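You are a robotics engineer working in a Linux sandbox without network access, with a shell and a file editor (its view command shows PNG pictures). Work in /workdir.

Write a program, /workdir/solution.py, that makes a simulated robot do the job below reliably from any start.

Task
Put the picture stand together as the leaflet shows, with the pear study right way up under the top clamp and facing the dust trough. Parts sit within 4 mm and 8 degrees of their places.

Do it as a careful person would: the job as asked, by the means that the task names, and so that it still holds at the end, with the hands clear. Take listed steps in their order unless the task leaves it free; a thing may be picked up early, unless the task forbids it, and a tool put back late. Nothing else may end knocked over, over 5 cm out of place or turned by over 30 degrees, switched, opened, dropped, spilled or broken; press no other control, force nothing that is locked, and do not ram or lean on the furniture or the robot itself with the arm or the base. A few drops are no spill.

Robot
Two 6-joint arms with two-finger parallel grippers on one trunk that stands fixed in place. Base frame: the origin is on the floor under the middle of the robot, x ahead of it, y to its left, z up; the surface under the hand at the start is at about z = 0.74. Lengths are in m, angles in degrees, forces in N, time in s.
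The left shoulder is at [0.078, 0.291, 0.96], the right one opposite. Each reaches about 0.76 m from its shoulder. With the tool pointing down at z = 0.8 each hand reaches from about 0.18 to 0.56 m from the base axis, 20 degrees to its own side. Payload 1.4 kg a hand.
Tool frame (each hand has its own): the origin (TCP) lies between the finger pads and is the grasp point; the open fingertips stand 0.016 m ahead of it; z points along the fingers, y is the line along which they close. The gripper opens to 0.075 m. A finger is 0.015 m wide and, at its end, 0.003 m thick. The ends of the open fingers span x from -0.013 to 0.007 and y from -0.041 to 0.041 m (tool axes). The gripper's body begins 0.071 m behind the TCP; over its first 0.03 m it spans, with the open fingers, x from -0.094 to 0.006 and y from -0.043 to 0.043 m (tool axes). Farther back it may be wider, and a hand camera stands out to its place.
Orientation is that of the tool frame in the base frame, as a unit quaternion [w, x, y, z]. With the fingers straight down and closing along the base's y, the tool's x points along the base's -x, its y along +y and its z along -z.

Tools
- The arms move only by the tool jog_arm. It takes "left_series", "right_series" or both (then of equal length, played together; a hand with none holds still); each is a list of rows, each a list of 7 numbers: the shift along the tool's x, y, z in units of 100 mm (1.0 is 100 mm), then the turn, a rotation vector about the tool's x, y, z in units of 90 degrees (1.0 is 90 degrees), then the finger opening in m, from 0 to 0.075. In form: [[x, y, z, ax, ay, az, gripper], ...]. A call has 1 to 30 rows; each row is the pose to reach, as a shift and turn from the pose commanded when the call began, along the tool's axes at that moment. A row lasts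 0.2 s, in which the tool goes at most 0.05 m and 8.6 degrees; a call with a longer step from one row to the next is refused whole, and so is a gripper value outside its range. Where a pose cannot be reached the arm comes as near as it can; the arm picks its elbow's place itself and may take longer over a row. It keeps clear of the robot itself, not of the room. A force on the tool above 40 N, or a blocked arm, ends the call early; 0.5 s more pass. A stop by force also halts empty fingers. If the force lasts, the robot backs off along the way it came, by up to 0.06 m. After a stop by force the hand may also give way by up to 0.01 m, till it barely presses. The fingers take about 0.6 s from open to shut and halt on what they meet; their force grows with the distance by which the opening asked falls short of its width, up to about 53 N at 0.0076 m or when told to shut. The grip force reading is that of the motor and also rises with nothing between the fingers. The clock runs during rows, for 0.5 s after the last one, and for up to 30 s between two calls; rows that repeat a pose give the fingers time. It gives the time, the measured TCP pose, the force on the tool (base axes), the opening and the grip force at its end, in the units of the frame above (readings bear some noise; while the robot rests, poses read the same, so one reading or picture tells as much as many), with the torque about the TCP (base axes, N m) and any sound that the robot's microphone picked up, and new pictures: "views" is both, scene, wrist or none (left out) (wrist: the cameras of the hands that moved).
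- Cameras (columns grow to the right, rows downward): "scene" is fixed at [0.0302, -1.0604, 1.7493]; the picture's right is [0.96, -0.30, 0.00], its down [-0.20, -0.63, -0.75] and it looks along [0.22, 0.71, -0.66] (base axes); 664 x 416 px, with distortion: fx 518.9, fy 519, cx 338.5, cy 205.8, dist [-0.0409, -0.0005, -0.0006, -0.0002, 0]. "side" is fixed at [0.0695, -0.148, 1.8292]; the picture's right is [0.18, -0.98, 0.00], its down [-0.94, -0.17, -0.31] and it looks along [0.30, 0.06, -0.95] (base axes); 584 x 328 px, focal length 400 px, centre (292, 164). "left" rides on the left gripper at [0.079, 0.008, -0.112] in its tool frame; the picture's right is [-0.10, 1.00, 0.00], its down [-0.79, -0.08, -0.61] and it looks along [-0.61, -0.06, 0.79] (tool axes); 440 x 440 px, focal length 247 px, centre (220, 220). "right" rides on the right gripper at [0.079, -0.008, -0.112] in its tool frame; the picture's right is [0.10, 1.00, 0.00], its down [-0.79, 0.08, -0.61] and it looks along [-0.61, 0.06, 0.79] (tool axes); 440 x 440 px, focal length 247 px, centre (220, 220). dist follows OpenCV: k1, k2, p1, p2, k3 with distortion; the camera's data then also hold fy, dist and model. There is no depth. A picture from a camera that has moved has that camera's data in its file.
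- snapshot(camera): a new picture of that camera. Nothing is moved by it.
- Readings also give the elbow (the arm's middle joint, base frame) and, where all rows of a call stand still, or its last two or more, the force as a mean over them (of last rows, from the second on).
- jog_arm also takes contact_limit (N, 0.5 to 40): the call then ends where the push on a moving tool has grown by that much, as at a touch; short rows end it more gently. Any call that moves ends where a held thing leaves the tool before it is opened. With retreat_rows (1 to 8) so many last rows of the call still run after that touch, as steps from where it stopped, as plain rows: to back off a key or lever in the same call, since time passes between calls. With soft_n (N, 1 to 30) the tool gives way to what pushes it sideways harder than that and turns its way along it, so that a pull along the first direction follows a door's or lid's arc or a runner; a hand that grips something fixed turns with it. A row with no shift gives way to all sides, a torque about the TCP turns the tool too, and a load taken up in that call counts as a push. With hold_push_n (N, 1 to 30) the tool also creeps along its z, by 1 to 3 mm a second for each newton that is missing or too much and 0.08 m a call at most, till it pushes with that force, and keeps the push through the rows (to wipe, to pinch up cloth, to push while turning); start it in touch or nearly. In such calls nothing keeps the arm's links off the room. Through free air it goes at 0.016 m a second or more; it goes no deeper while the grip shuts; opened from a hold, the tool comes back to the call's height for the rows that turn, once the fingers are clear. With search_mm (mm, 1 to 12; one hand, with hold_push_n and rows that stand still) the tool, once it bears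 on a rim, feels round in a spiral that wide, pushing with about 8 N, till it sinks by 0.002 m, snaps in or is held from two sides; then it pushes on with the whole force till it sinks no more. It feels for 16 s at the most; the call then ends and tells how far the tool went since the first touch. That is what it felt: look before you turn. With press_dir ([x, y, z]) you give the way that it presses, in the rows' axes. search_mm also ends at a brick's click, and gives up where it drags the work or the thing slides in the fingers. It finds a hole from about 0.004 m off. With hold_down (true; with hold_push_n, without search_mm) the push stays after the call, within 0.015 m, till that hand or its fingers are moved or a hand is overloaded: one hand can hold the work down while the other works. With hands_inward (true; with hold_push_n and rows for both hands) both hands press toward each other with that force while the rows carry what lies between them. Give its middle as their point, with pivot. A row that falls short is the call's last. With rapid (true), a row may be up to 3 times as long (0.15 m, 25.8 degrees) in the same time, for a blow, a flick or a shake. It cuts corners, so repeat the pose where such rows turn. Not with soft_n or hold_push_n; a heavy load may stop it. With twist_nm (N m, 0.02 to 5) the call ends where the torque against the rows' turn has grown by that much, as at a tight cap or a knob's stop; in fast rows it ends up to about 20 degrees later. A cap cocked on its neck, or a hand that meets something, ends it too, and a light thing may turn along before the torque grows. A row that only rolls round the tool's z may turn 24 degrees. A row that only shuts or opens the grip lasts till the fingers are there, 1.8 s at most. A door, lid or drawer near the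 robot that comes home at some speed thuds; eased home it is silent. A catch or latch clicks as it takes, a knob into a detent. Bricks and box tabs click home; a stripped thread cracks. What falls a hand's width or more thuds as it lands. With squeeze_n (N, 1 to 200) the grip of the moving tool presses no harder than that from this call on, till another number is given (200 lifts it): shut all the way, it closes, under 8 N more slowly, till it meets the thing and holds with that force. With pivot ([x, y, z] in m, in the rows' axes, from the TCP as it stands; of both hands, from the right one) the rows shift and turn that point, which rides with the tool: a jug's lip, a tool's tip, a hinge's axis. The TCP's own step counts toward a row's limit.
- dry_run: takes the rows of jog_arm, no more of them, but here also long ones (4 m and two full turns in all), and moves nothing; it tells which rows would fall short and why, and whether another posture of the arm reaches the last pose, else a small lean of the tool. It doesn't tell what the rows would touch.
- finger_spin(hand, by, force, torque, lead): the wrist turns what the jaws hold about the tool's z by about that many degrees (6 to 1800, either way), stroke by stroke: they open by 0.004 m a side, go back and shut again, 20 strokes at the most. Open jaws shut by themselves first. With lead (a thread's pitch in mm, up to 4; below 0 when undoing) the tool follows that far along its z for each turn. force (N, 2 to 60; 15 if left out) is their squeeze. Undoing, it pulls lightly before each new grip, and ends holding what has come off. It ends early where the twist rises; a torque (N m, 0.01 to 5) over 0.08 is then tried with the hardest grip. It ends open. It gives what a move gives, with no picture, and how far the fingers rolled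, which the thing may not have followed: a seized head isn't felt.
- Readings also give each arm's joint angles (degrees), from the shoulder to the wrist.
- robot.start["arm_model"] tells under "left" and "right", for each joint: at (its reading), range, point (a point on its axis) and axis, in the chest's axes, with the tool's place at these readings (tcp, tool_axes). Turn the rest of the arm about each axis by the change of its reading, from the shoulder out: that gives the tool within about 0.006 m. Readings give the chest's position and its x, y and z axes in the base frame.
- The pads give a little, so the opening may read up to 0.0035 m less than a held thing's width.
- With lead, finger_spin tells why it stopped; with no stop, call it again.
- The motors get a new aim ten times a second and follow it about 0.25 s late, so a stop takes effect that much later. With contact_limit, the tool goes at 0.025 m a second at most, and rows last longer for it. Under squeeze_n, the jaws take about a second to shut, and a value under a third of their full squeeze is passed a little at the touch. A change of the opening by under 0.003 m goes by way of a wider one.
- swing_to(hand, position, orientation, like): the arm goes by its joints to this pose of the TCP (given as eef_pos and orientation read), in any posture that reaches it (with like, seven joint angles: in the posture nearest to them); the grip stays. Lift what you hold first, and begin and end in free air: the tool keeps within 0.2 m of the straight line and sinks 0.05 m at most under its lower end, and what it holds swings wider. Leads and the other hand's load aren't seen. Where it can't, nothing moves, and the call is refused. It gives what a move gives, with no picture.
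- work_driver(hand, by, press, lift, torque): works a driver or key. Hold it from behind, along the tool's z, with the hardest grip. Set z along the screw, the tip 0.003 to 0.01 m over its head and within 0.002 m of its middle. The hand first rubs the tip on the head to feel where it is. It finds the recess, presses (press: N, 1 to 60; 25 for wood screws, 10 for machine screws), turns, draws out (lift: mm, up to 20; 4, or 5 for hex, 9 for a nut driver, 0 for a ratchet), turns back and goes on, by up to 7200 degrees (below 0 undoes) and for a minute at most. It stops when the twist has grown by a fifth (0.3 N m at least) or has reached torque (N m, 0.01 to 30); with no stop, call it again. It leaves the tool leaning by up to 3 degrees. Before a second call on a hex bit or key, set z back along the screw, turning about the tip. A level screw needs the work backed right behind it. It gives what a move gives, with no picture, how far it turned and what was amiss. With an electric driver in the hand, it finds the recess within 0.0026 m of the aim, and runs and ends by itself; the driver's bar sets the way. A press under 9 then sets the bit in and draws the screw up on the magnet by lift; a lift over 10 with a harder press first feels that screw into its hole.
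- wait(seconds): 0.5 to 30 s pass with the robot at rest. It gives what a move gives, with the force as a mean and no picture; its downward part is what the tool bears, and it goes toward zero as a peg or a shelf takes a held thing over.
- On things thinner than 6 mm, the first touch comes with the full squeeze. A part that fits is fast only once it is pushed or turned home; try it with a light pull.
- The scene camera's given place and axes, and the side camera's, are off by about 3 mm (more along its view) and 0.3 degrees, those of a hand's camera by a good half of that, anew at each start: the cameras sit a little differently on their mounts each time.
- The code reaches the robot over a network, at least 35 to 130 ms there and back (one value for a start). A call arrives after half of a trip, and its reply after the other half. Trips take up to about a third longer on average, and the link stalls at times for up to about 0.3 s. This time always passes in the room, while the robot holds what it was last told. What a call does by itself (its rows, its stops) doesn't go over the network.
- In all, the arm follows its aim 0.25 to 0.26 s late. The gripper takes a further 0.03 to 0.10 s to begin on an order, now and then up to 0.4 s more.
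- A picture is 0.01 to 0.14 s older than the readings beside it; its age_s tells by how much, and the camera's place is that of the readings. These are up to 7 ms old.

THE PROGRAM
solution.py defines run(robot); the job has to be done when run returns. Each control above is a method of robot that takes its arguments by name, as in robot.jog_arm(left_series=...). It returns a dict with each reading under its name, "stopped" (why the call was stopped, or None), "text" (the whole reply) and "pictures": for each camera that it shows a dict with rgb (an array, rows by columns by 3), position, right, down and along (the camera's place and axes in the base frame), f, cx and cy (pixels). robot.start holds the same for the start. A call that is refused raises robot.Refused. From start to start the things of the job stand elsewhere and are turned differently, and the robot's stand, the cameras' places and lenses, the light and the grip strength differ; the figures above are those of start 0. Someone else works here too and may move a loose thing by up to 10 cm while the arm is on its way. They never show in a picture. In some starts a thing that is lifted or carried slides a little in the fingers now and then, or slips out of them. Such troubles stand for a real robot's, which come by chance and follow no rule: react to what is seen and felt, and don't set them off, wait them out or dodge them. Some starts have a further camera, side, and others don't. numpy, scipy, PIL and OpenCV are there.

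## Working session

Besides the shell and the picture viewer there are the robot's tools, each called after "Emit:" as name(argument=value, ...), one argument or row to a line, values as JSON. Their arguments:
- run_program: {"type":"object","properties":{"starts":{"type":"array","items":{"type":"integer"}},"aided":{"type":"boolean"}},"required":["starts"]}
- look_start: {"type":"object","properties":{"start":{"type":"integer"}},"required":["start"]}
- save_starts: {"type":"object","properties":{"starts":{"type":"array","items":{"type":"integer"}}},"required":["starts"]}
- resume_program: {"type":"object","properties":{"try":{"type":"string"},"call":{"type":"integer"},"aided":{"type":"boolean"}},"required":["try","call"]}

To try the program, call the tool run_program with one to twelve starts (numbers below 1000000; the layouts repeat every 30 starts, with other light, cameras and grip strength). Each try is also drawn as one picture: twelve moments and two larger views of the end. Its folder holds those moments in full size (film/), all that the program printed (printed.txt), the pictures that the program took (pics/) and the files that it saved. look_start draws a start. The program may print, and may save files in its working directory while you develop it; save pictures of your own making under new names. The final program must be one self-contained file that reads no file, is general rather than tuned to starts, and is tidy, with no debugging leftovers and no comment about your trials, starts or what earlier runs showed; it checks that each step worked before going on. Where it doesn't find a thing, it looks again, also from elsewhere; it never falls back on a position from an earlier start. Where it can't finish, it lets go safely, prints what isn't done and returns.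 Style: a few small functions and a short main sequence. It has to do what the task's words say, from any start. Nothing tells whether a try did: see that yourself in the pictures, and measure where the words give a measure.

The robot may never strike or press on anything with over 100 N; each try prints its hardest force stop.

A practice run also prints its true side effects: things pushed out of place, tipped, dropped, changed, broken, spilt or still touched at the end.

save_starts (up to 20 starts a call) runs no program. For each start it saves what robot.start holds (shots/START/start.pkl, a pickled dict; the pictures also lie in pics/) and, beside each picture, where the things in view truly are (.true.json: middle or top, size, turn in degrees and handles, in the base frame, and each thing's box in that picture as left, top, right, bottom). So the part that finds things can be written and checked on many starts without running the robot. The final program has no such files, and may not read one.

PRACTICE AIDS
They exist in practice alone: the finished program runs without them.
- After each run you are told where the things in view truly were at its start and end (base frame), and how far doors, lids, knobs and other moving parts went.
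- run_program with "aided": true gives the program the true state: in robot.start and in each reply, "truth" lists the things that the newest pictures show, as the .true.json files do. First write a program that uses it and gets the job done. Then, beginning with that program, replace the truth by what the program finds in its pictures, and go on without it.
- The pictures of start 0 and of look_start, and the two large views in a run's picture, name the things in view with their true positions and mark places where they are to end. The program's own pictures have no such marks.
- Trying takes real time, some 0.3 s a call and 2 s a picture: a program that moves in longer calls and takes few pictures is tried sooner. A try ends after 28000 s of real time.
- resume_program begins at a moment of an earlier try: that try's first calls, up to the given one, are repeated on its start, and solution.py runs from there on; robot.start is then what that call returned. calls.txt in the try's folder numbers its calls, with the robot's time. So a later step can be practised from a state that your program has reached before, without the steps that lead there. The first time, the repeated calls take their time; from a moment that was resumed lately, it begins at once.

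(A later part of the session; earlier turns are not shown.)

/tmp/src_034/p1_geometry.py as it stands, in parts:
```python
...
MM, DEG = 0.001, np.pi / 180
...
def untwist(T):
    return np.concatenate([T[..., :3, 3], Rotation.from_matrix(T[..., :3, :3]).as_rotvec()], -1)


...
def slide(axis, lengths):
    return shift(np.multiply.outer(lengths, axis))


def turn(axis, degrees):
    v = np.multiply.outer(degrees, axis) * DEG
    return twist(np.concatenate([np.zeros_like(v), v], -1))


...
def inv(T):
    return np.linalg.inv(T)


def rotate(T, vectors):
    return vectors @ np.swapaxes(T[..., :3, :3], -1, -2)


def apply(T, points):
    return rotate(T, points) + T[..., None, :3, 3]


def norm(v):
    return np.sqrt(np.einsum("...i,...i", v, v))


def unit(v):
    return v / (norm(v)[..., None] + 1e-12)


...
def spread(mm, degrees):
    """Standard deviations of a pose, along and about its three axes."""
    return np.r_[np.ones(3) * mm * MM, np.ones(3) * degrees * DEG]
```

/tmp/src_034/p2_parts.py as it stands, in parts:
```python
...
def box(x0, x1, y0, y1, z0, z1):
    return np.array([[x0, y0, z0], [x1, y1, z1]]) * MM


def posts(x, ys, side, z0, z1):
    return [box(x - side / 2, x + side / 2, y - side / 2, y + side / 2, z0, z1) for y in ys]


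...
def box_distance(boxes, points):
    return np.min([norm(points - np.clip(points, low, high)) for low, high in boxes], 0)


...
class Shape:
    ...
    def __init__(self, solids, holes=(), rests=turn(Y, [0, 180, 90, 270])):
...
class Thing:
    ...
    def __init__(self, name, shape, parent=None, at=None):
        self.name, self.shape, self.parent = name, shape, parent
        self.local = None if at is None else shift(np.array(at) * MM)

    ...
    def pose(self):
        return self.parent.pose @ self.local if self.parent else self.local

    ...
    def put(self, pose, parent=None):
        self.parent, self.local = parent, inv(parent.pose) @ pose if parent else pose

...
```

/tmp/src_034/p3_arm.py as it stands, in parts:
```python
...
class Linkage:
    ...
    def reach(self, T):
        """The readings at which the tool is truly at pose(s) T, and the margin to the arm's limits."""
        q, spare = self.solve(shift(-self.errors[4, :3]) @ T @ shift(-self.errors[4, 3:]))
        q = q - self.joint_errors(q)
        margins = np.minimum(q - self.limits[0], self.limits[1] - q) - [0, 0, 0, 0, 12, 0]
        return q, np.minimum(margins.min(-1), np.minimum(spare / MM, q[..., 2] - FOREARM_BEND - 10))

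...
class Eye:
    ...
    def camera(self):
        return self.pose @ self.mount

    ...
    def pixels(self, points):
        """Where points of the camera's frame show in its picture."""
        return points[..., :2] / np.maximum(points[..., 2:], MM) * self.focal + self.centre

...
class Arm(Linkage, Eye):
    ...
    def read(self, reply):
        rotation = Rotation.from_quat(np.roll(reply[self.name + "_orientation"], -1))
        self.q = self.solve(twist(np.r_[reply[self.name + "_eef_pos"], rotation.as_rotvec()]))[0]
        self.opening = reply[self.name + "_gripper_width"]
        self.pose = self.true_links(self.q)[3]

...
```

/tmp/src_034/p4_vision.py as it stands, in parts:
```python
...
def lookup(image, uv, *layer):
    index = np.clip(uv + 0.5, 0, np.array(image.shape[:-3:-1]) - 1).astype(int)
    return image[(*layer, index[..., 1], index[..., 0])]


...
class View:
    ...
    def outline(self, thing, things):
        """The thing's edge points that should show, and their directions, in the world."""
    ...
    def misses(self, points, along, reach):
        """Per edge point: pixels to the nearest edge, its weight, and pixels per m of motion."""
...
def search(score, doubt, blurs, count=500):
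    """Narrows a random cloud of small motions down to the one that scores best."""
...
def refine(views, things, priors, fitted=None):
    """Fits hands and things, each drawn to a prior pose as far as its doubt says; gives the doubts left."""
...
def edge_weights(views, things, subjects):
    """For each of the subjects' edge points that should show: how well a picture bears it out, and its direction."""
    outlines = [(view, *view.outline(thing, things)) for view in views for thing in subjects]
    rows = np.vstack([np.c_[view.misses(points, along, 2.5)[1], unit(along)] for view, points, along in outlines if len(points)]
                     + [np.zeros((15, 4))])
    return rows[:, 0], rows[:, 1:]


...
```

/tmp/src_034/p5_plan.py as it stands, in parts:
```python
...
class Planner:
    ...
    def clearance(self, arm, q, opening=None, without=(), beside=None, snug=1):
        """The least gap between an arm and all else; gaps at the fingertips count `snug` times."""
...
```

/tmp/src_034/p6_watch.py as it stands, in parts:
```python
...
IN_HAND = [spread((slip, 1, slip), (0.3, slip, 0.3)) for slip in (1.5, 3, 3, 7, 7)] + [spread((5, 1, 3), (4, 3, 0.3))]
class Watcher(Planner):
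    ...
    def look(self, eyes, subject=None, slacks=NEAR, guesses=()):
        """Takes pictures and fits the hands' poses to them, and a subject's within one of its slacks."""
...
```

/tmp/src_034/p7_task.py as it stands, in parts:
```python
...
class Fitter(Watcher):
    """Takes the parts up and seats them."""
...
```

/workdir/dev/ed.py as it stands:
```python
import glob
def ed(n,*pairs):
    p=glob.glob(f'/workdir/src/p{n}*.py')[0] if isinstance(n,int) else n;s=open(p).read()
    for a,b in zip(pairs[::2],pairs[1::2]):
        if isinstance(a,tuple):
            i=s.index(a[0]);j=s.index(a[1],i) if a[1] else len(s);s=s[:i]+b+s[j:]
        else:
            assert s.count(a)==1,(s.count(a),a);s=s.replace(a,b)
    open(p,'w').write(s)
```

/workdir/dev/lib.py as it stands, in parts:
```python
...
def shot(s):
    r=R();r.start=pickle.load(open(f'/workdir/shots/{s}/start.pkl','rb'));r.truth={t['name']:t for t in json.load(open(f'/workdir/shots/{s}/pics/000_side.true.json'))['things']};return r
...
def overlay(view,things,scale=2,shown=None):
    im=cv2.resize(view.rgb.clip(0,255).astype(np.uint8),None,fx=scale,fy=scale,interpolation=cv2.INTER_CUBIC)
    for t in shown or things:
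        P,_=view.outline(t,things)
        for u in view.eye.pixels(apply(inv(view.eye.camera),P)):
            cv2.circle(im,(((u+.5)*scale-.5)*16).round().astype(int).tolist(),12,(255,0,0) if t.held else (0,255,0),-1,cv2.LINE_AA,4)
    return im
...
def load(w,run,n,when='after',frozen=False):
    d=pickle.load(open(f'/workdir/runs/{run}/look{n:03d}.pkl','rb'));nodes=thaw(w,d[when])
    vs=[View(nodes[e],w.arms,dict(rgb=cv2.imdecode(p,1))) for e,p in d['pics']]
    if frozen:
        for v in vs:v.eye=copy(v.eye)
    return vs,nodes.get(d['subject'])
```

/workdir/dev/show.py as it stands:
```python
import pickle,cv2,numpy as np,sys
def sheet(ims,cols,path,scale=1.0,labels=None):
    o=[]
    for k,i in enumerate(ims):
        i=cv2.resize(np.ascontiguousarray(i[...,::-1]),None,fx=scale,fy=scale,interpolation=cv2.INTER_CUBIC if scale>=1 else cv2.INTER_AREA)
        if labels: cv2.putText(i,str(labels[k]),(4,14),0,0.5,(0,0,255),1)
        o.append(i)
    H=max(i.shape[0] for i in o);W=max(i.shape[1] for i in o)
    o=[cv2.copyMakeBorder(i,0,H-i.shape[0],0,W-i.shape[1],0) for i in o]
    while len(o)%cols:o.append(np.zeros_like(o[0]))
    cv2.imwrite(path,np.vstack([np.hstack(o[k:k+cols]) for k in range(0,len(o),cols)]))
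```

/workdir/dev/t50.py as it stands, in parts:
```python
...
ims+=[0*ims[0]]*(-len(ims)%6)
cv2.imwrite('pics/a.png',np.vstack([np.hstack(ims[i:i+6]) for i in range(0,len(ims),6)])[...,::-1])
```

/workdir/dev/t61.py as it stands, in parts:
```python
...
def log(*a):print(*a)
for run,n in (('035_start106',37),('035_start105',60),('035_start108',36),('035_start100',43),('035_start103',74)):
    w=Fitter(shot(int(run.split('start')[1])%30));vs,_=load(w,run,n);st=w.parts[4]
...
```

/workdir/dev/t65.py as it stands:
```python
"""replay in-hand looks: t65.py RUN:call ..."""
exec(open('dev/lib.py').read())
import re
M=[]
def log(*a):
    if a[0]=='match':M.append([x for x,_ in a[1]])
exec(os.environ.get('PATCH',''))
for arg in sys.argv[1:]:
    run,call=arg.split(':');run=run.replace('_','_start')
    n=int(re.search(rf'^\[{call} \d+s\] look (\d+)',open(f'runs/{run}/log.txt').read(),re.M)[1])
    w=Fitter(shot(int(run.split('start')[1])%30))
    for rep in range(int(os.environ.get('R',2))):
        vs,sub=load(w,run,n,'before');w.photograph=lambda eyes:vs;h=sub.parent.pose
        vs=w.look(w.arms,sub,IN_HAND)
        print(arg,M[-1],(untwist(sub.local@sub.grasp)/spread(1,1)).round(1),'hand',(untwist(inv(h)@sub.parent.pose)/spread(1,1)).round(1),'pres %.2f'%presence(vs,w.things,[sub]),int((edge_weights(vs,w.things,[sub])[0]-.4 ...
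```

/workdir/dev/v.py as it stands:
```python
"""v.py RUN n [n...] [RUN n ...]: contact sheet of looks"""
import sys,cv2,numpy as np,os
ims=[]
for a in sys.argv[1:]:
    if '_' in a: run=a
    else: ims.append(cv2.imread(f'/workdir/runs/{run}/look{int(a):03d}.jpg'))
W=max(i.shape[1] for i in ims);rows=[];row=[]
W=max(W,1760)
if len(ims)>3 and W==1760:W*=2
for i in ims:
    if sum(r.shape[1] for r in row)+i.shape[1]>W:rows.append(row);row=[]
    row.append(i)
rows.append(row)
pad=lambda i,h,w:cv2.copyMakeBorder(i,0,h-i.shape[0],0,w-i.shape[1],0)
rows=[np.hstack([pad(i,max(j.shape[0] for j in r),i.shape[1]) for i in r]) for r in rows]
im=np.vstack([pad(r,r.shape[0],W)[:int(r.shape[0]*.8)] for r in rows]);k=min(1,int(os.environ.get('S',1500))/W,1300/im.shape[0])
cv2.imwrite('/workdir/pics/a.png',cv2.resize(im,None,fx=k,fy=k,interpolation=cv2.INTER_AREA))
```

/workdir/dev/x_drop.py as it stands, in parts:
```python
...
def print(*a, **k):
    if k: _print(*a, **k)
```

```bash
cd /workdir && cat > dev/t66.py <<'E'
exec(open('dev/lib.py').read())
import re
def log(*a):pass
ims=[]
for arg in sys.argv[1:]:
    run,call=arg.split(':');run=run.replace('_','_start')
    n=int(re.search(rf'^\[{call} \d+s\] look (\d+)',open(f'runs/{run}/log.txt').read(),re.M)[1])
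    w=Fitter(shot(int(run.split('start')[1])%30))
    for k in (0,1):
        vs,sub=load(w,run,n,'before' if k==0 else 'after');w.photograph=lambda eyes:vs
        if k==0:vs=w.look(w.arms,sub,IN_HAND[:3])
        v=[v for v in vs if v.eye.name!=sub.parent.name][0];im=overlay(v,w.things,4,[sub])
        if k==0:
            uv=v.eye.pixels(apply(inv(v.eye.camera)@sub.pose,sub.shape.corners))*4;lo=np.maximum(uv.min(0)-25,0).astype(int);hi=(uv.max(0)+25).astype(int)
        im=im[lo[1]:hi[1],lo[0]:hi[0]]
        ims.append(im if im.shape[0]>im.shape[1] else np.rot90(im))
H=max(i.shape[0] for i in ims)
cv2.imwrite('pics/a.png',np.hstack([cv2.copyMakeBorder(i,0,H-i.shape[0],0,4,0) for i in ims])[...,::-1])
E
./py dev/t66.py 035_103:275 035_104:269
```

```text
(no output)
```

View /workdir/pics/a.png

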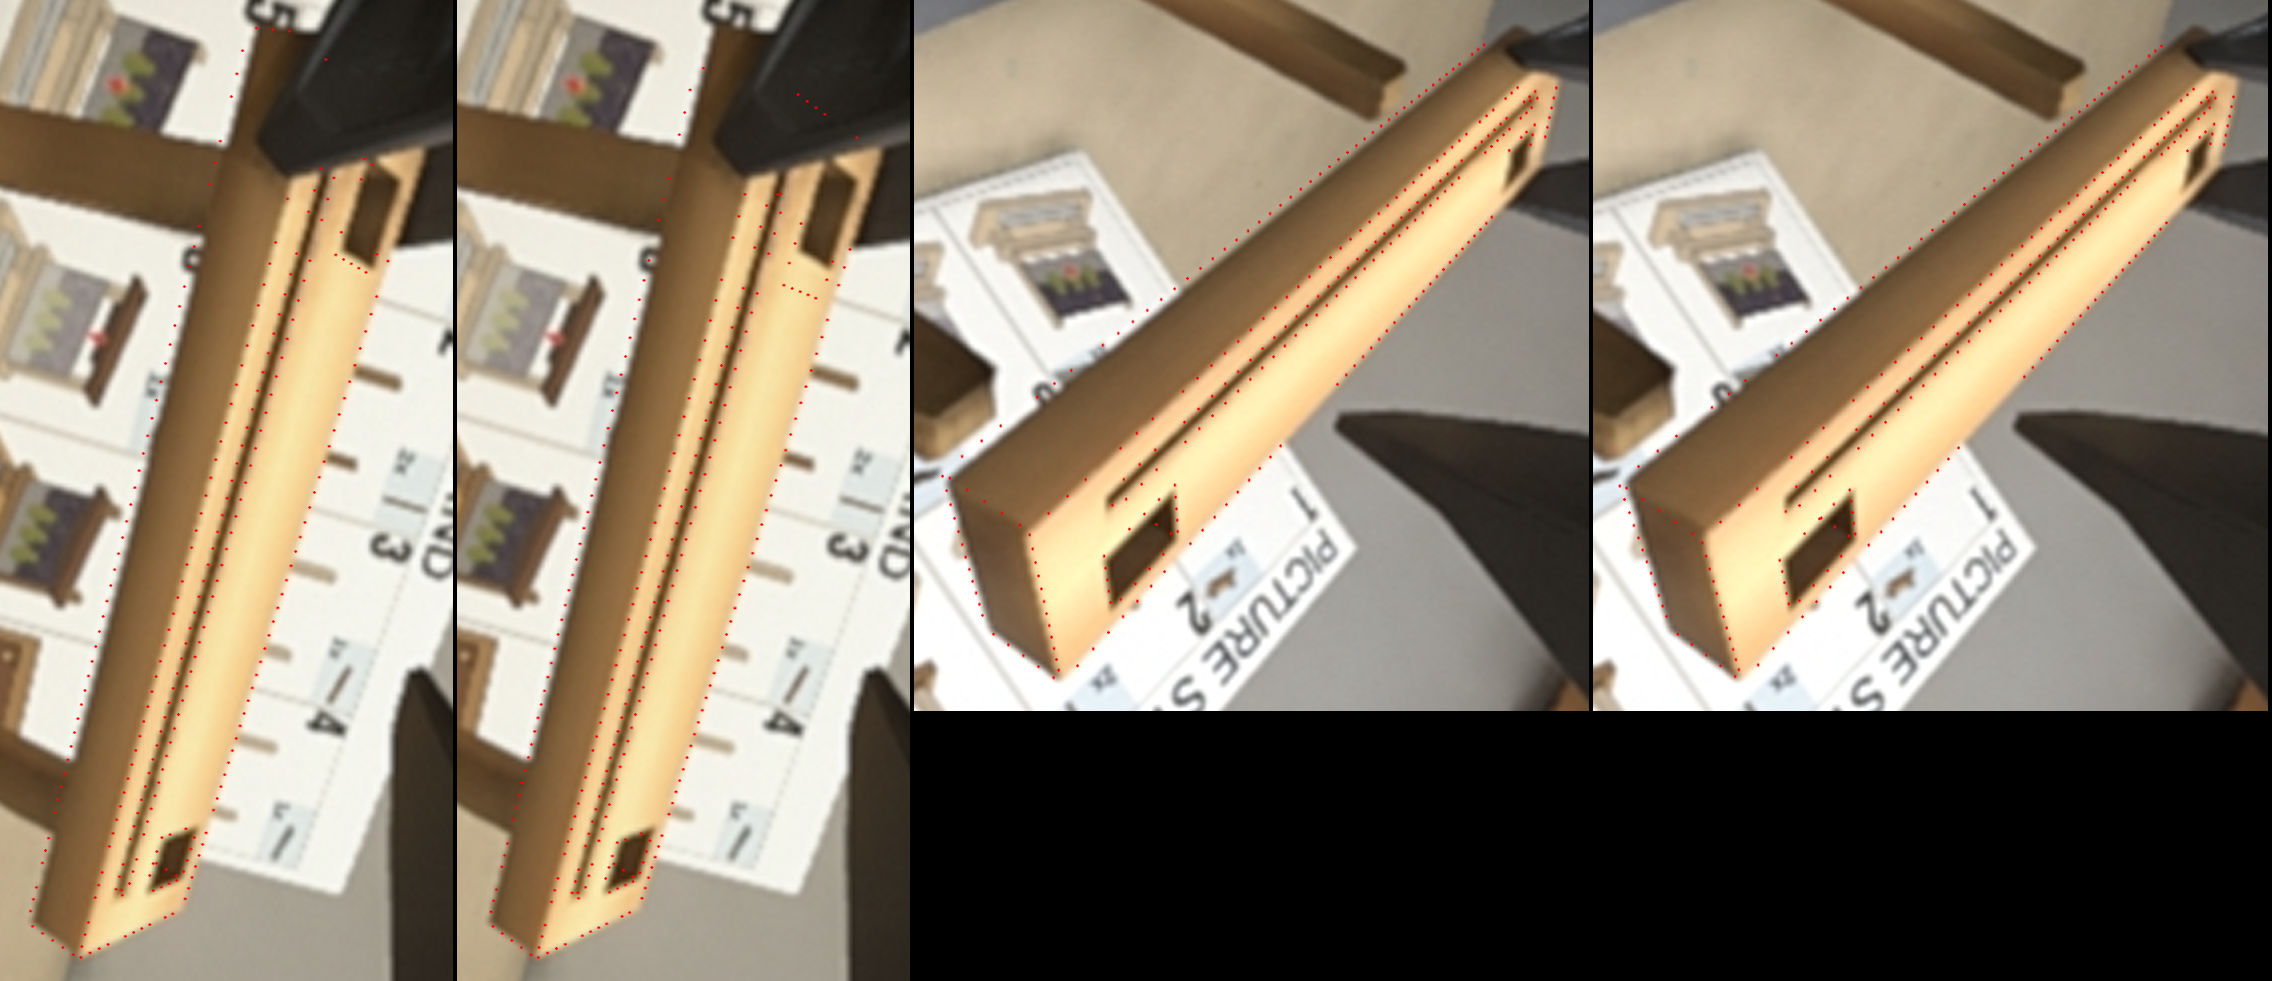

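```bash
cd /workdir && cat > dev/t67.py <<'E'
"""silhouette residuals against the viewing angle, per shape"""
exec(open('dev/lib.py').read())
import collections
def log(*a):pass
D=collections.defaultdict(list)
for run in ['035_start%d'%k for k in (100,101,102,104,108,109)]:
    w=Fitter(shot(int(run.split('start')[1])%30))
    for n in range(7,50):
        vs,sub=load(w,run,n)
        if len(vs)>2:continue
        for v in vs:
            for t in w.things:
                P,A=v.outline(t,w.things)
                if len(P)<20 or v.eye.name=='scene':continue
                idx=cdist(apply(inv(t.pose),P),t.shape.points).argmin(1);o=t.shape.outward[idx];p=t.shape.points[idx]
                outer=(np.abs(p[:,None]-t.shape.bounds)<1e-6).sum((1,2))==2
                convex=box_distance(t.shape.boxes,p+.3*MM*np.cross(o,unit(t.shape.along[idx])))>0
                O=rotate(t.pose,o);ray=P-v.eye.camera[:3,3];N=unit(np.cross(ray,A));N*=np.sign((N*O).sum(1))[:,None]
                off,wt,sl=v.misses(P,A,4);res=off/(sl*N).sum(1)/MM;f=(N*O).sum(1)
                ok=(wt>.15)&(norm(ray)<.27)&convex;ax=np.abs(t.shape.along[idx]).argmax(1)
                D[t.name.split()[-1]].append(np.c_[res,f,outer,ax][ok])
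for k,d in D.items():
    d=np.vstack(d)
    for outer,ax in product((1,0),range(3)):
        e=d[(d[:,2]==outer)&(d[:,3]==ax)]
        if len(e)<300:continue
        print(k,'outer' if outer else 'inner','xyz'[ax],len(e),[round(float(np.median(e[m,0])),2) if m.sum()>25 else None for a,b in ((0.3,.7),(.7,1),(1,1.1),(1.1,1.2),(1.2,1.3),(1.3,1.42)) for m in [(e[:,1]>a)&(e[:,1]<=b)]])
E
./py dev/t67.py
```

```text
Traceback (most recent call last):
  File "/workdir/dev/t67.py", line 9, in <module>
    vs,sub=load(w,run,n)
           ~~~~^^^^^^^^^
  File "<string>", line 27, in load
FileNotFoundError: [Errno 2] No such file or directory: '/workdir/runs/035_start102/look049.pkl'
```

```bash
cd /workdir && sed -i 's/range(7,50)/range(7,47)/' dev/t67.py && ./py dev/t67.py
```

```text
board inner x 2981 [0.04, -0.06, 0.17, -0.02, -0.03, 0.05]
board inner y 3523 [-0.18, 0.12, 0.21, -0.06, 0.01, 0.01]
board inner z 1302 [0.0, 0.29, 0.1, -0.08, -0.27, -0.21]
upright outer x 1002 [-0.11, 0.0, -0.01, -0.23, -0.05, -0.12]
upright outer y 878 [-0.04, 0.03, None, -0.56, -0.38, -0.15]
upright outer z 18873 [-0.08, 0.0, -0.09, -0.08, -0.12, -0.19]
ledge outer x 2682 [-0.21, -0.0, -0.17, -0.16, -0.11, -0.4]
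ledge outer y 8176 [-0.17, -0.13, -0.07, -0.11, -0.18, -0.28]
ledge outer z 661 [-0.25, -0.08, 0.03, -0.19, -0.24, -0.32]
ledge inner x 1109 [0.07, -0.03, 0.02, -0.09, 0.1, 0.4]
ledge inner y 6616 [0.13, 0.02, 0.02, -0.13, -0.03, 0.02]
clamp outer x 568 [0.18, 0.0, 0.18, None, -0.26, -0.33]
clamp outer y 2767 [0.16, -0.19, -0.43, -0.12, -0.14, 0.01]
clamp inner x 932 [0.1, 0.1, 0.32, -0.1, 0.07, 0.29]
clamp inner y 836 [0.16, -0.12, -0.21, 0.03, 0.23, 0.32]
foot inner x 2849 [0.02, 0.11, 0.29, 0.21, -0.1, 0.01]
foot inner y 5810 [-0.03, 0.1, -0.03, -0.04, 0.01, -0.0]
foot inner z 1063 [0.13, 0.38, 0.43, 0.21, 0.07, 0.01]
trough outer x 422 [0.47, -0.24, 0.05, None, None, 0.02]
trough outer y 3433 [0.01, -0.05, -0.21, -0.08, -0.18, -0.06]
trough inner x 412 [None, -0.71, None, -0.02, -0.06, -0.43]
trough inner y 3063 [-0.51, -0.23, -0.1, -0.59, -0.52, -0.55]
study outer y 3826 [0.02, -0.08, -0.05, -0.08, -0.05, 0.01]
study outer z 3362 [0.08, 0.07, -0.03, -0.05, -0.04, -0.05]
```

```bash
cd /workdir/dev && python3 - <<'E'
from ed import ed
ed(2,'def __init__(self, solids, holes=(), rests=turn(Y, [0, 180, 90, 270])):','def __init__(self, solids, holes=(), rests=turn(Y, [0, 180, 90, 270]), bevel=0):',
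"        self.outward = -(quarters * filled[..., None]).sum(0)[edge]\n","""        self.outward = -(quarters * filled[..., None]).sum(0)[edge]
        self.bevels = bevel * MM * (np.isclose(self.points[:, None], self.bounds).sum((1, 2)) == 2)
""")
ed(4,"        return apply(pose, shape.points[shown]), rotate(pose, shape.along[shown])\n","""        across = unit(np.cross(shape.points - (inv(pose) @ camera)[:3, 3], shape.along))
        inset = shape.bevels * np.abs((across * shape.outward).sum(1) ** 2 - 1) / 2
        return apply(pose, shape.points - inset[:, None] * shape.outward)[shown], rotate(pose, shape.along[shown])
""")
E
cd .. && cat > dev/t68.py <<'E'
exec(open('dev/lib.py').read())
import collections
def log(*a):pass
D=collections.defaultdict(list);C=(0,.5,1,1.5,2,2.5)
for run in ['035_start%s'%k for k in sys.argv[1:]]:
    w=Fitter(shot(int(run.split('start')[1])%30))
    for n in range(7,47):
        vs,sub=load(w,run,n)
        if len(vs)!=2 or not sub:continue
        p=sub.pose;sh=sub.shape;row=[]
        for c in C:
            sh.bevels=c*MM*(np.isclose(sh.points[:,None],sh.bounds).sum((1,2))==2);s=0
            for v in vs:
                sub.put(p,sub.parent);refine([v],w.things,{sub:(p,np.diag(spread(1,.4)**2))},[sub]);s+=edge_weights([v],w.things,[sub])[0].sum()
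            row.append(s)
        D[sub.name.split()[-1]].append(row)
for k,d in D.items():print(k,len(d),np.mean(d,0))
E
./py dev/t68.py 100 101 103 > /tmp/o1 & ./py dev/t68.py 104 108 109; wait; cat /tmp/o1
```

```text
upright 36 [143.83 146.23 146.49 144.25 140.86 137.63]
ledge 31 [252.41 257.49 261.2  258.86 250.55 239.68]
trough 20 [271.45 274.07 276.   274.9  271.55 269.96]
study 19 [205.57 204.68 201.42 195.77 189.   182.81]
clamp 6 [240.58 242.18 246.46 242.01 234.64 227.3 ]
upright 41 [138.48 142.37 140.75 135.53 130.26 125.37]
ledge 47 [241.79 247.2  249.04 245.84 235.92 223.08]
trough 16 [264.67 268.75 271.27 272.36 269.65 262.62]
study 6 [169.84 169.14 162.11 154.19 153.93 151.75]
clamp 3 [241.96 249.47 251.26 252.05 251.24 245.94]
```

```bash
cd /workdir/dev && python3 - <<'E'
from ed import ed
ed(2,'rests=turn(X, [90, 0]))','rests=turn(X, [90, 0]), bevel=0.8)',
'[box(-16, -10, -91.2, 91.2, 2, 10)])','[box(-16, -10, -91.2, 91.2, 2, 10)], bevel=1)',
'[box(-18, 18, -88, 88, -9, 11)])','[box(-18, 18, -88, 88, -9, 11)], bevel=1)',
'posts(9, (-85, 85), 19, 0, 14))','posts(9, (-85, 85), 19, 0, 14), bevel=1)')
E
cd ..; C="035_103:275 035_103:305 035_104:269 035_109:272 035_107:767 029_76:282 035_101:286"; ./py dev/t65.py $C
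```

```text
035_103:275 [84, 86, 85, 86, 83, 93] [-2.3  1.   5.  -2.1  1.2  0. ] hand [ 1.2 -0.7  0.5  0.   0.3 -0.1] pres 0.62 93
035_103:275 [85, 87, 86, 86, 80, 92] [-0.1  0.7  0.5 -0.2  0.2  0.2] hand [ 1.2 -0.7  0.6  0.   0.3 -0.1] pres 0.57 86
035_103:305 [82, 85, 84, 85, 85, 92] [-2.1  1.5  4.8 -2.   0.9  0. ] hand [ 0.9 -0.5  0.5 -0.   0.3 -0.1] pres 0.59 91
035_103:305 [83, 85, 82, 85, 85, 91] [-2.1  1.5  4.8 -2.   0.9  0. ] hand [ 0.9 -0.5  0.5 -0.   0.3 -0.1] pres 0.60 91
035_104:269 [87, 87, 87, 55, 87, 102] [-0.3  0.5 -1.5 -1.8  0.7 -0.3] hand [ 0.9  0.2 -0.8 -0.1  0.2 -0.2] pres 0.63 103
035_104:269 [87, 87, 87, 87, 87, 101] [-0.3  0.5 -1.5 -1.8  0.7 -0.3] hand [ 0.9  0.2 -0.8 -0.1  0.2 -0.2] pres 0.63 103
035_109:272 [77, 76, 78, 78, 49, 79] [-1.6  0.1 -1.3 -0.1 -0.1 -0.3] hand [ 1.6  1.7 -0.5 -0.2  0.1 -0.3] pres 0.62 86
035_109:272 [67, 67, 67, 35, 35, 70] [-1.1  0.4 -0.9 -0.1 -0.2 -0.3] hand [ 1.4  1.7 -0.8 -0.2  0.1 -0.3] pres 0.62 80
035_107:767 [7, 44, 44, 45, 9, 62] [-9.1 -1.6 -1.9 -2.3 -0.7 -0.2] hand [ 3.2  0.6  1.4 -0.   0.5  0. ] pres 0.70 64
035_107:767 [43, 46, 44, 42, 44, 61] [-9.1 -1.6 -1.9 -2.3 -0.7 -0.2] hand [ 3.2  0.6  1.4 -0.   0.5  0. ] pres 0.70 64
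029_76:282 [97, 97, 97, 97, 97, 102] [-1.3  0.9 -2.4 -0.5  0.7  0.1] hand [-0.2 -0.8 -0.6  0.   0.1 -0.2] pres 0.59 96
029_76:282 [97, 97, 97, 97, 97, 102] [-1.3  0.9 -2.4 -0.5  0.6  0.1] hand [-0.3 -0.8 -0.6  0.   0.1 -0.2] pres 0.59 97
035_101:286 [54, 53, 53, 52, 54, 56] [-1.8  1.3 -1.1 -0.2  0.4 -0.1] hand [ 0.  -0.4  0.  -0.1  0.2  0.1] pres 0.58 54
035_101:286 [54, 54, 53, 53, 52, 57] [-1.8  1.3 -1.1 -0.2  0.4 -0.1] hand [ 0.  -0.4  0.  -0.1  0.2  0.1] pres 0.58 54
```

```bash
cd /workdir && cat > dev/t69.py <<'E'
"""per-edge residuals (mm outward) of the held part without roll"""
exec(open('dev/lib.py').read())
import re
def log(*a):pass
for arg in sys.argv[1:]:
    run,call=arg.split(':');run=run.replace('_','_start')
    n=int(re.search(rf'^\[{call} \d+s\] look (\d+)',open(f'runs/{run}/log.txt').read(),re.M)[1])
    w=Fitter(shot(int(run.split('start')[1])%30))
    for S in (IN_HAND[:2],IN_HAND[5:]*3):
        vs,t=load(w,run,n,'before');w.photograph=lambda eyes:vs
        vs=w.look(w.arms,t,S);v=[v for v in vs if v.eye.name!=t.parent.name][0]
        P,A=v.outline(t,w.things);idx=cdist(apply(inv(t.pose),P),t.shape.points).argmin(1);p=t.shape.points[idx];ax=np.abs(t.shape.along[idx]).argmax(1)
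        off,wt,sl=v.misses(P,A,3);N=unit(sl);N*=np.sign(N[:,2:]);res=off/(sl*N).sum(1)/MM
        print(arg,'eye',((inv(t.pose)@v.eye.camera)[:3,3]/MM).round(),'roll %.1f'%(untwist(t.local@t.grasp)[3]/DEG))
        for key in np.unique((p[ax==1][:,[0,2]]/MM).round(),axis=0):
            m=(ax==1)&(np.abs(p[:,[0,2]]/MM-key).max(1)<.6)
            print('   ',key,[f'{np.median(res[k]):.1f}/{wt[k].mean():.1f}' for a in (-108,-36,36) for k in [m&(p[:,1]/MM>a)&(p[:,1]/MM<a+72)] if k.sum()>2])
E
./py dev/t69.py 035_103:275 035_104:269 035_107:778
```

```text
035_103:275 eye [-218.   43.  138.] roll 0.0
    [-25. -10.] ['0.5/0.7', '0.6/0.8', '0.7/0.6']
    [-25.  10.] ['-0.1/1.0', '-0.1/1.0', '-0.2/0.9']
    [-16.  10.] ['-0.2/1.0', '-0.0/1.0', '0.1/1.0']
    [-10.  10.] ['-1.1/0.5', '-1.1/0.5', '-1.1/0.4']
    [-0. 10.] ['0.7/0.7']
    [18. 10.] ['-0.5/0.8']
    [25. 10.] ['0.0/0.9', '0.0/1.0', '0.2/0.9']
035_103:275 eye [-219.   60.  143.] roll -2.1
    [-25. -10.] ['-0.1/0.9', '0.2/1.0', '0.4/0.8']
    [-25.  10.] ['0.0/1.0', '-0.0/1.0', '-0.1/1.0']
    [-16.  10.] ['0.0/1.0', '0.1/1.0', '0.2/1.0']
    [-10.  10.] ['-0.9/0.6', '-1.0/0.5', '-1.1/0.4']
    [-0. 10.] ['1.1/0.6', '0.7/0.4']
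    [18. 10.] ['-0.2/1.0']
    [25. 10.] ['0.3/0.9', '0.1/1.0', '0.0/1.0']
035_104:269 eye [-175. -166.  101.] roll -0.5
    [-25. -10.] ['0.5/0.7', '0.5/0.8', '0.4/0.9']
    [-25.  10.] ['0.1/1.0', '-0.1/1.0', '-0.4/0.9']
    [-16.  10.] ['-0.0/1.0', '-0.1/1.0', '-0.2/1.0']
    [-10.  10.] ['-1.3/0.3', '-1.1/0.5', '-0.9/0.7']
    [-0. 10.] ['0.7/0.6']
    [18. 10.] ['-0.4/0.8']
    [25. 10.] ['-0.1/0.9', '0.3/0.9', '0.3/0.9']
035_104:269 eye [-178. -163.  105.] roll -1.8
    [-25. -10.] ['0.1/1.0', '0.3/0.9', '0.4/0.9']
    [-25.  10.] ['0.1/1.0', '-0.1/1.0', '-0.2/1.0']
    [-16.  10.] ['0.0/1.0', '0.0/1.0', '-0.0/1.0']
    [-10.  10.] ['-1.3/0.3', '-1.0/0.5', '-0.7/0.8']
    [-0. 10.] ['0.7/0.6']
    [18. 10.] ['-0.4/0.8']
    [25. 10.] ['-0.1/0.9', '0.2/1.0', '0.1/1.0']
035_107:778 eye [-241.   73.  108.] roll -1.1
    [-25. -12.] ['-1.5/0.3', '-1.3/0.3', '-1.3/0.3']
    [-25.   0.] ['-0.4/0.9', '-0.2/0.9']
    [-25.  14.] ['0.5/0.8', '0.8/0.4', '0.2/0.9']
    [-0. 14.] ['0.5/0.8', '0.7/0.6']
    [18. 14.] ['0.6/0.8', '0.3/0.7']
    [25. 14.] ['-0.9/0.6', '-0.8/0.6', '-0.5/0.8']
035_107:778 eye [-243.   74.  104.] roll -2.3
    [-25. -12.] ['-1.6/0.3', '-1.3/0.3', '-1.3/0.3']
    [-25.   0.] ['-0.6/0.7', '-0.3/0.8']
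    [-25.  14.] ['0.1/0.9', '0.5/0.6', '-0.1/1.0']
    [-0. 14.] ['0.5/0.8', '0.8/0.5']
    [18. 14.] ['1.0/0.6', '0.6/0.7']
    [25. 14.] ['-0.4/0.9', '-0.2/0.9', '0.0/1.0']
```

```bash
cd /workdir && cat > dev/t70.py <<'E'
"""edge offset against signed contrast"""
exec(open('dev/lib.py').read())
def log(*a):pass
for run in ['035_start%s'%k for k in sys.argv[1:]]:
  w=Fitter(shot(int(run.split('start')[1])%30));D={'left':[],'right':[]}
  for n in range(7,47,2):
        vs,sub=load(w,run,n)
        if len(vs)!=2:continue
        for v in vs:
            for t in w.things:
                P,A=v.outline(t,w.things)
                if len(P)<20 or v.eye.name=='scene':continue
                off,wt,sl=v.misses(P,A,3);c=inv(v.eye.camera);st=sl/(sl**2).sum(1)[:,None]
                a,b=(lookup(v.rgb.mean(-1),v.eye.pixels(apply(c,P+st*(off+k)[:,None]))) for k in (-2,2))
                D[v.eye.name].append(np.c_[off*np.sign(a-b),np.abs(a-b)/(a+b+1)][wt>.2])
  for k,d in D.items():
    d=np.vstack(d);print(run,k,[round(float(np.median(d[(d[:,1]>a)&(d[:,1]<=b),0])),2) for a,b in((.03,.1),(.1,.2),(.2,.3),(.3,.4),(.4,.5),(.5,.6),(.6,1))])
E
./py dev/t70.py 100 103 104 107 109
```

```text
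035_start100 left [-0.05, -0.01, -0.03, 0.03, 0.02, 0.04, 0.07]
035_start100 right [-0.07, -0.05, -0.01, 0.02, -0.03, 0.16, 0.2]
035_start103 left [-0.0, 0.06, -0.02, 0.07, 0.12, 0.21, 0.35]
035_start103 right [-0.11, -0.04, 0.03, 0.03, 0.14, 0.3, 0.46]
035_start104 left [-0.07, 0.01, -0.0, 0.0, 0.02, 0.08, 0.08]
035_start104 right [-0.05, -0.03, -0.02, 0.06, 0.1, 0.18, 0.14]
035_start107 left [-0.04, 0.01, 0.03, 0.03, 0.04, 0.17, 0.19]
035_start107 right [-0.13, -0.01, 0.05, 0.09, 0.11, 0.2, 0.18]
035_start109 left [-0.05, -0.05, 0.02, 0.06, 0.1, 0.14, 0.26]
035_start109 right [-0.13, -0.15, -0.03, 0.07, 0.14, 0.19, 0.36]
```

```bash
cd /workdir/dev && python3 - <<'E'
from ed import ed
ed(4,"        change = norm(colours[:, 2:] - colours[:, :-2])\n","""        light = colours[:, 1:-1].mean(-1) + 40
        change = light ** GAM * norm(colours[:, 2:] - colours[:, :-2])
""","contrast = peak * here / (colours[:, 2:-2].mean(-1) + 40)","contrast = peak * here / light[:, 1:-1] ** (1 + GAM)")
E
cd ..; echo "GAM=float(os.environ.get('GAM',1))" >> dev/lib.py
for g in 1 ; do (GAM=$g ./py dev/t70.py 100 103 109;  GAM=$g ./py dev/t68.py 104 108 109) > /tmp/o$g & done; GAM=0.6 ./py dev/t68.py 104 108 109; wait; cat /tmp/o1;  C="035_103:275 035_103:305 035_104:269 035_109:272 035_107:767"; R=1 ./py dev/t65.py $C
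```

```text
upright 36 [146.48 147.94 146.63 143.63 139.63 136.09]
ledge 31 [255.45 260.14 262.14 258.28 248.87 238.92]
trough 20 [269.44 272.37 273.28 272.33 270.33 266.78]
study 19 [206.88 205.71 201.05 194.83 187.8  182.4 ]
clamp 6 [239.14 242.48 247.37 242.56 232.03 222.37]
035_start100 left [-0.09, -0.05, -0.11, -0.08, -0.13, -0.13, -0.11]
035_start100 right [-0.11, -0.12, -0.11, -0.13, -0.22, -0.04, -0.02]
035_start103 left [-0.05, -0.01, -0.12, -0.08, -0.08, -0.04, 0.1]
035_start103 right [-0.17, -0.13, -0.11, -0.14, -0.08, 0.04, 0.17]
035_start109 left [-0.09, -0.12, -0.09, -0.08, -0.09, -0.08, -0.03]
035_start109 right [-0.18, -0.25, -0.16, -0.12, -0.06, -0.03, 0.07]
upright 36 [147.03 147.73 145.88 142.2  138.21 134.45]
ledge 31 [255.6  260.31 261.52 257.15 248.1  238.71]
trough 20 [267.66 270.05 271.25 269.95 268.29 264.51]
study 19 [206.87 205.61 200.55 194.45 187.15 181.47]
clamp 6 [237.99 241.6  246.04 240.15 230.09 219.9 ]
035_103:275 [98, 98, 99, 93, 99, 102] [ 0.1  0.7  0.2 -0.3  0.1  0.2] hand [ 1.2 -0.7  0.8  0.   0.3 -0. ] pres 0.54 99
035_103:305 [96, 98, 95, 95, 97, 99] [ 0.5  0.3 -0.7 -0.  -0.3  0.2] hand [ 0.8 -0.6  0.5  0.   0.3 -0. ] pres 0.69 98
035_104:269 [100, 100, 101, 100, 100, 111] [-0.3  0.3 -1.4 -1.4  0.5 -0.4] hand [ 0.9  0.1 -0.6 -0.1  0.3 -0.2] pres 0.65 112
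035_109:272 [71, 69, 68, 69, 34, 73] [-1.3  0.2 -1.1 -0.2 -0.1 -0.3] hand [ 1.5  1.5 -0.7 -0.2  0.1 -0.2] pres 0.61 84
035_107:767 [3, 44, 45, 45, 44, 62] [-9.1 -1.5 -2.  -2.3 -0.7 -0.2] hand [3.2 0.6 1.5 0.  0.6 0. ] pres 0.69 62
```

```bash
cd /workdir/dev && python3 - <<'E'
from ed import ed
ed(4,"change = light ** GAM * norm(colours[:, 2:] - colours[:, :-2])","change = light ** 0.7 * norm(colours[:, 2:] - colours[:, :-2])  # light bleeds over into the dark","** (1 + GAM)","** 1.7")
E
cd ..; sed -i '/^GAM=/d' dev/lib.py; C="035_103:275 035_103:305"; R=2 ./py dev/t65.py $C
cat > dev/t71.py <<'E'
exec(open('dev/lib.py').read())
def log(*a):pass
for run,n in (('035_start106',36),('035_start108',35),('035_start100',42),('035_start103',73),('035_start105',59)):
    w=Fitter(shot(int(run.split('start')[1])%30));vs,t=load(w,run,n);a=t.parent;t.put(t.pose,w.foot);a.opening=.023
    q,m=a.reach(a.pose@slide(Z,[0,-.04,-.055,-.07]));print(run,m,w.clearance(a,q)*1000,q[-1],a.limits[:,3])
E
./py dev/t71.py; S=1500 ./py dev/v.py 035_start108 50
```

```text
035_103:275 [98, 96, 97, 94, 96, 99] [ 0.1  0.7  0.3 -0.3  0.1  0.2] hand [ 1.2 -0.7  0.7  0.   0.3 -0.1] pres 0.54 97
035_103:275 [96, 98, 97, 96, 93, 98] [ 0.1  0.9  0.6 -0.3  0.1  0.2] hand [ 1.2 -0.7  0.6  0.   0.3 -0.1] pres 0.59 96
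035_103:305 [93, 94, 94, 94, 94, 98] [-0.1  1.4  1.3 -0.3 -0.1  0.2] hand [ 1.  -0.6  0.6  0.   0.3 -0.1] pres 0.55 94
035_103:305 [96, 93, 94, 94, 93, 98] [ 0.5  0.2 -0.7 -0.  -0.3  0.2] hand [ 0.9 -0.6  0.5 -0.   0.3 -0. ] pres 0.70 96
035_start106 [17.74  8.8   5.    0.79] [ 6.93  9.52 21.72 22.83] [ 30.33  40.81  43.7   87.21  74.96 -59.06] [-88.  88.]
035_start108 [21.82 12.99  9.48  5.81] [ 8.73 12.35 24.43 38.14] [ 18.44  26.98  64.23  82.19  73.44 -67.39] [-88.  88.]
035_start100 [14.34  4.83  1.02 -2.98] [ 7.87  9.99 21.58 24.6 ] [ 12.07  27.71  63.46  90.98 107.36 104.11] [-88.  88.]
035_start103 [  9.62  -0.85  -5.48 -10.92] [ 7.   14.82 26.25 38.71] [  6.62  45.9   34.79  98.92  62.46 -84.17] [-88.  88.]
035_start105 [16.39  6.85  2.89 -1.4 ] [ 7.92  9.39 20.55 34.22] [  3.74  36.4   50.58  89.4   74.06 -85.66] [-88.  88.]
```

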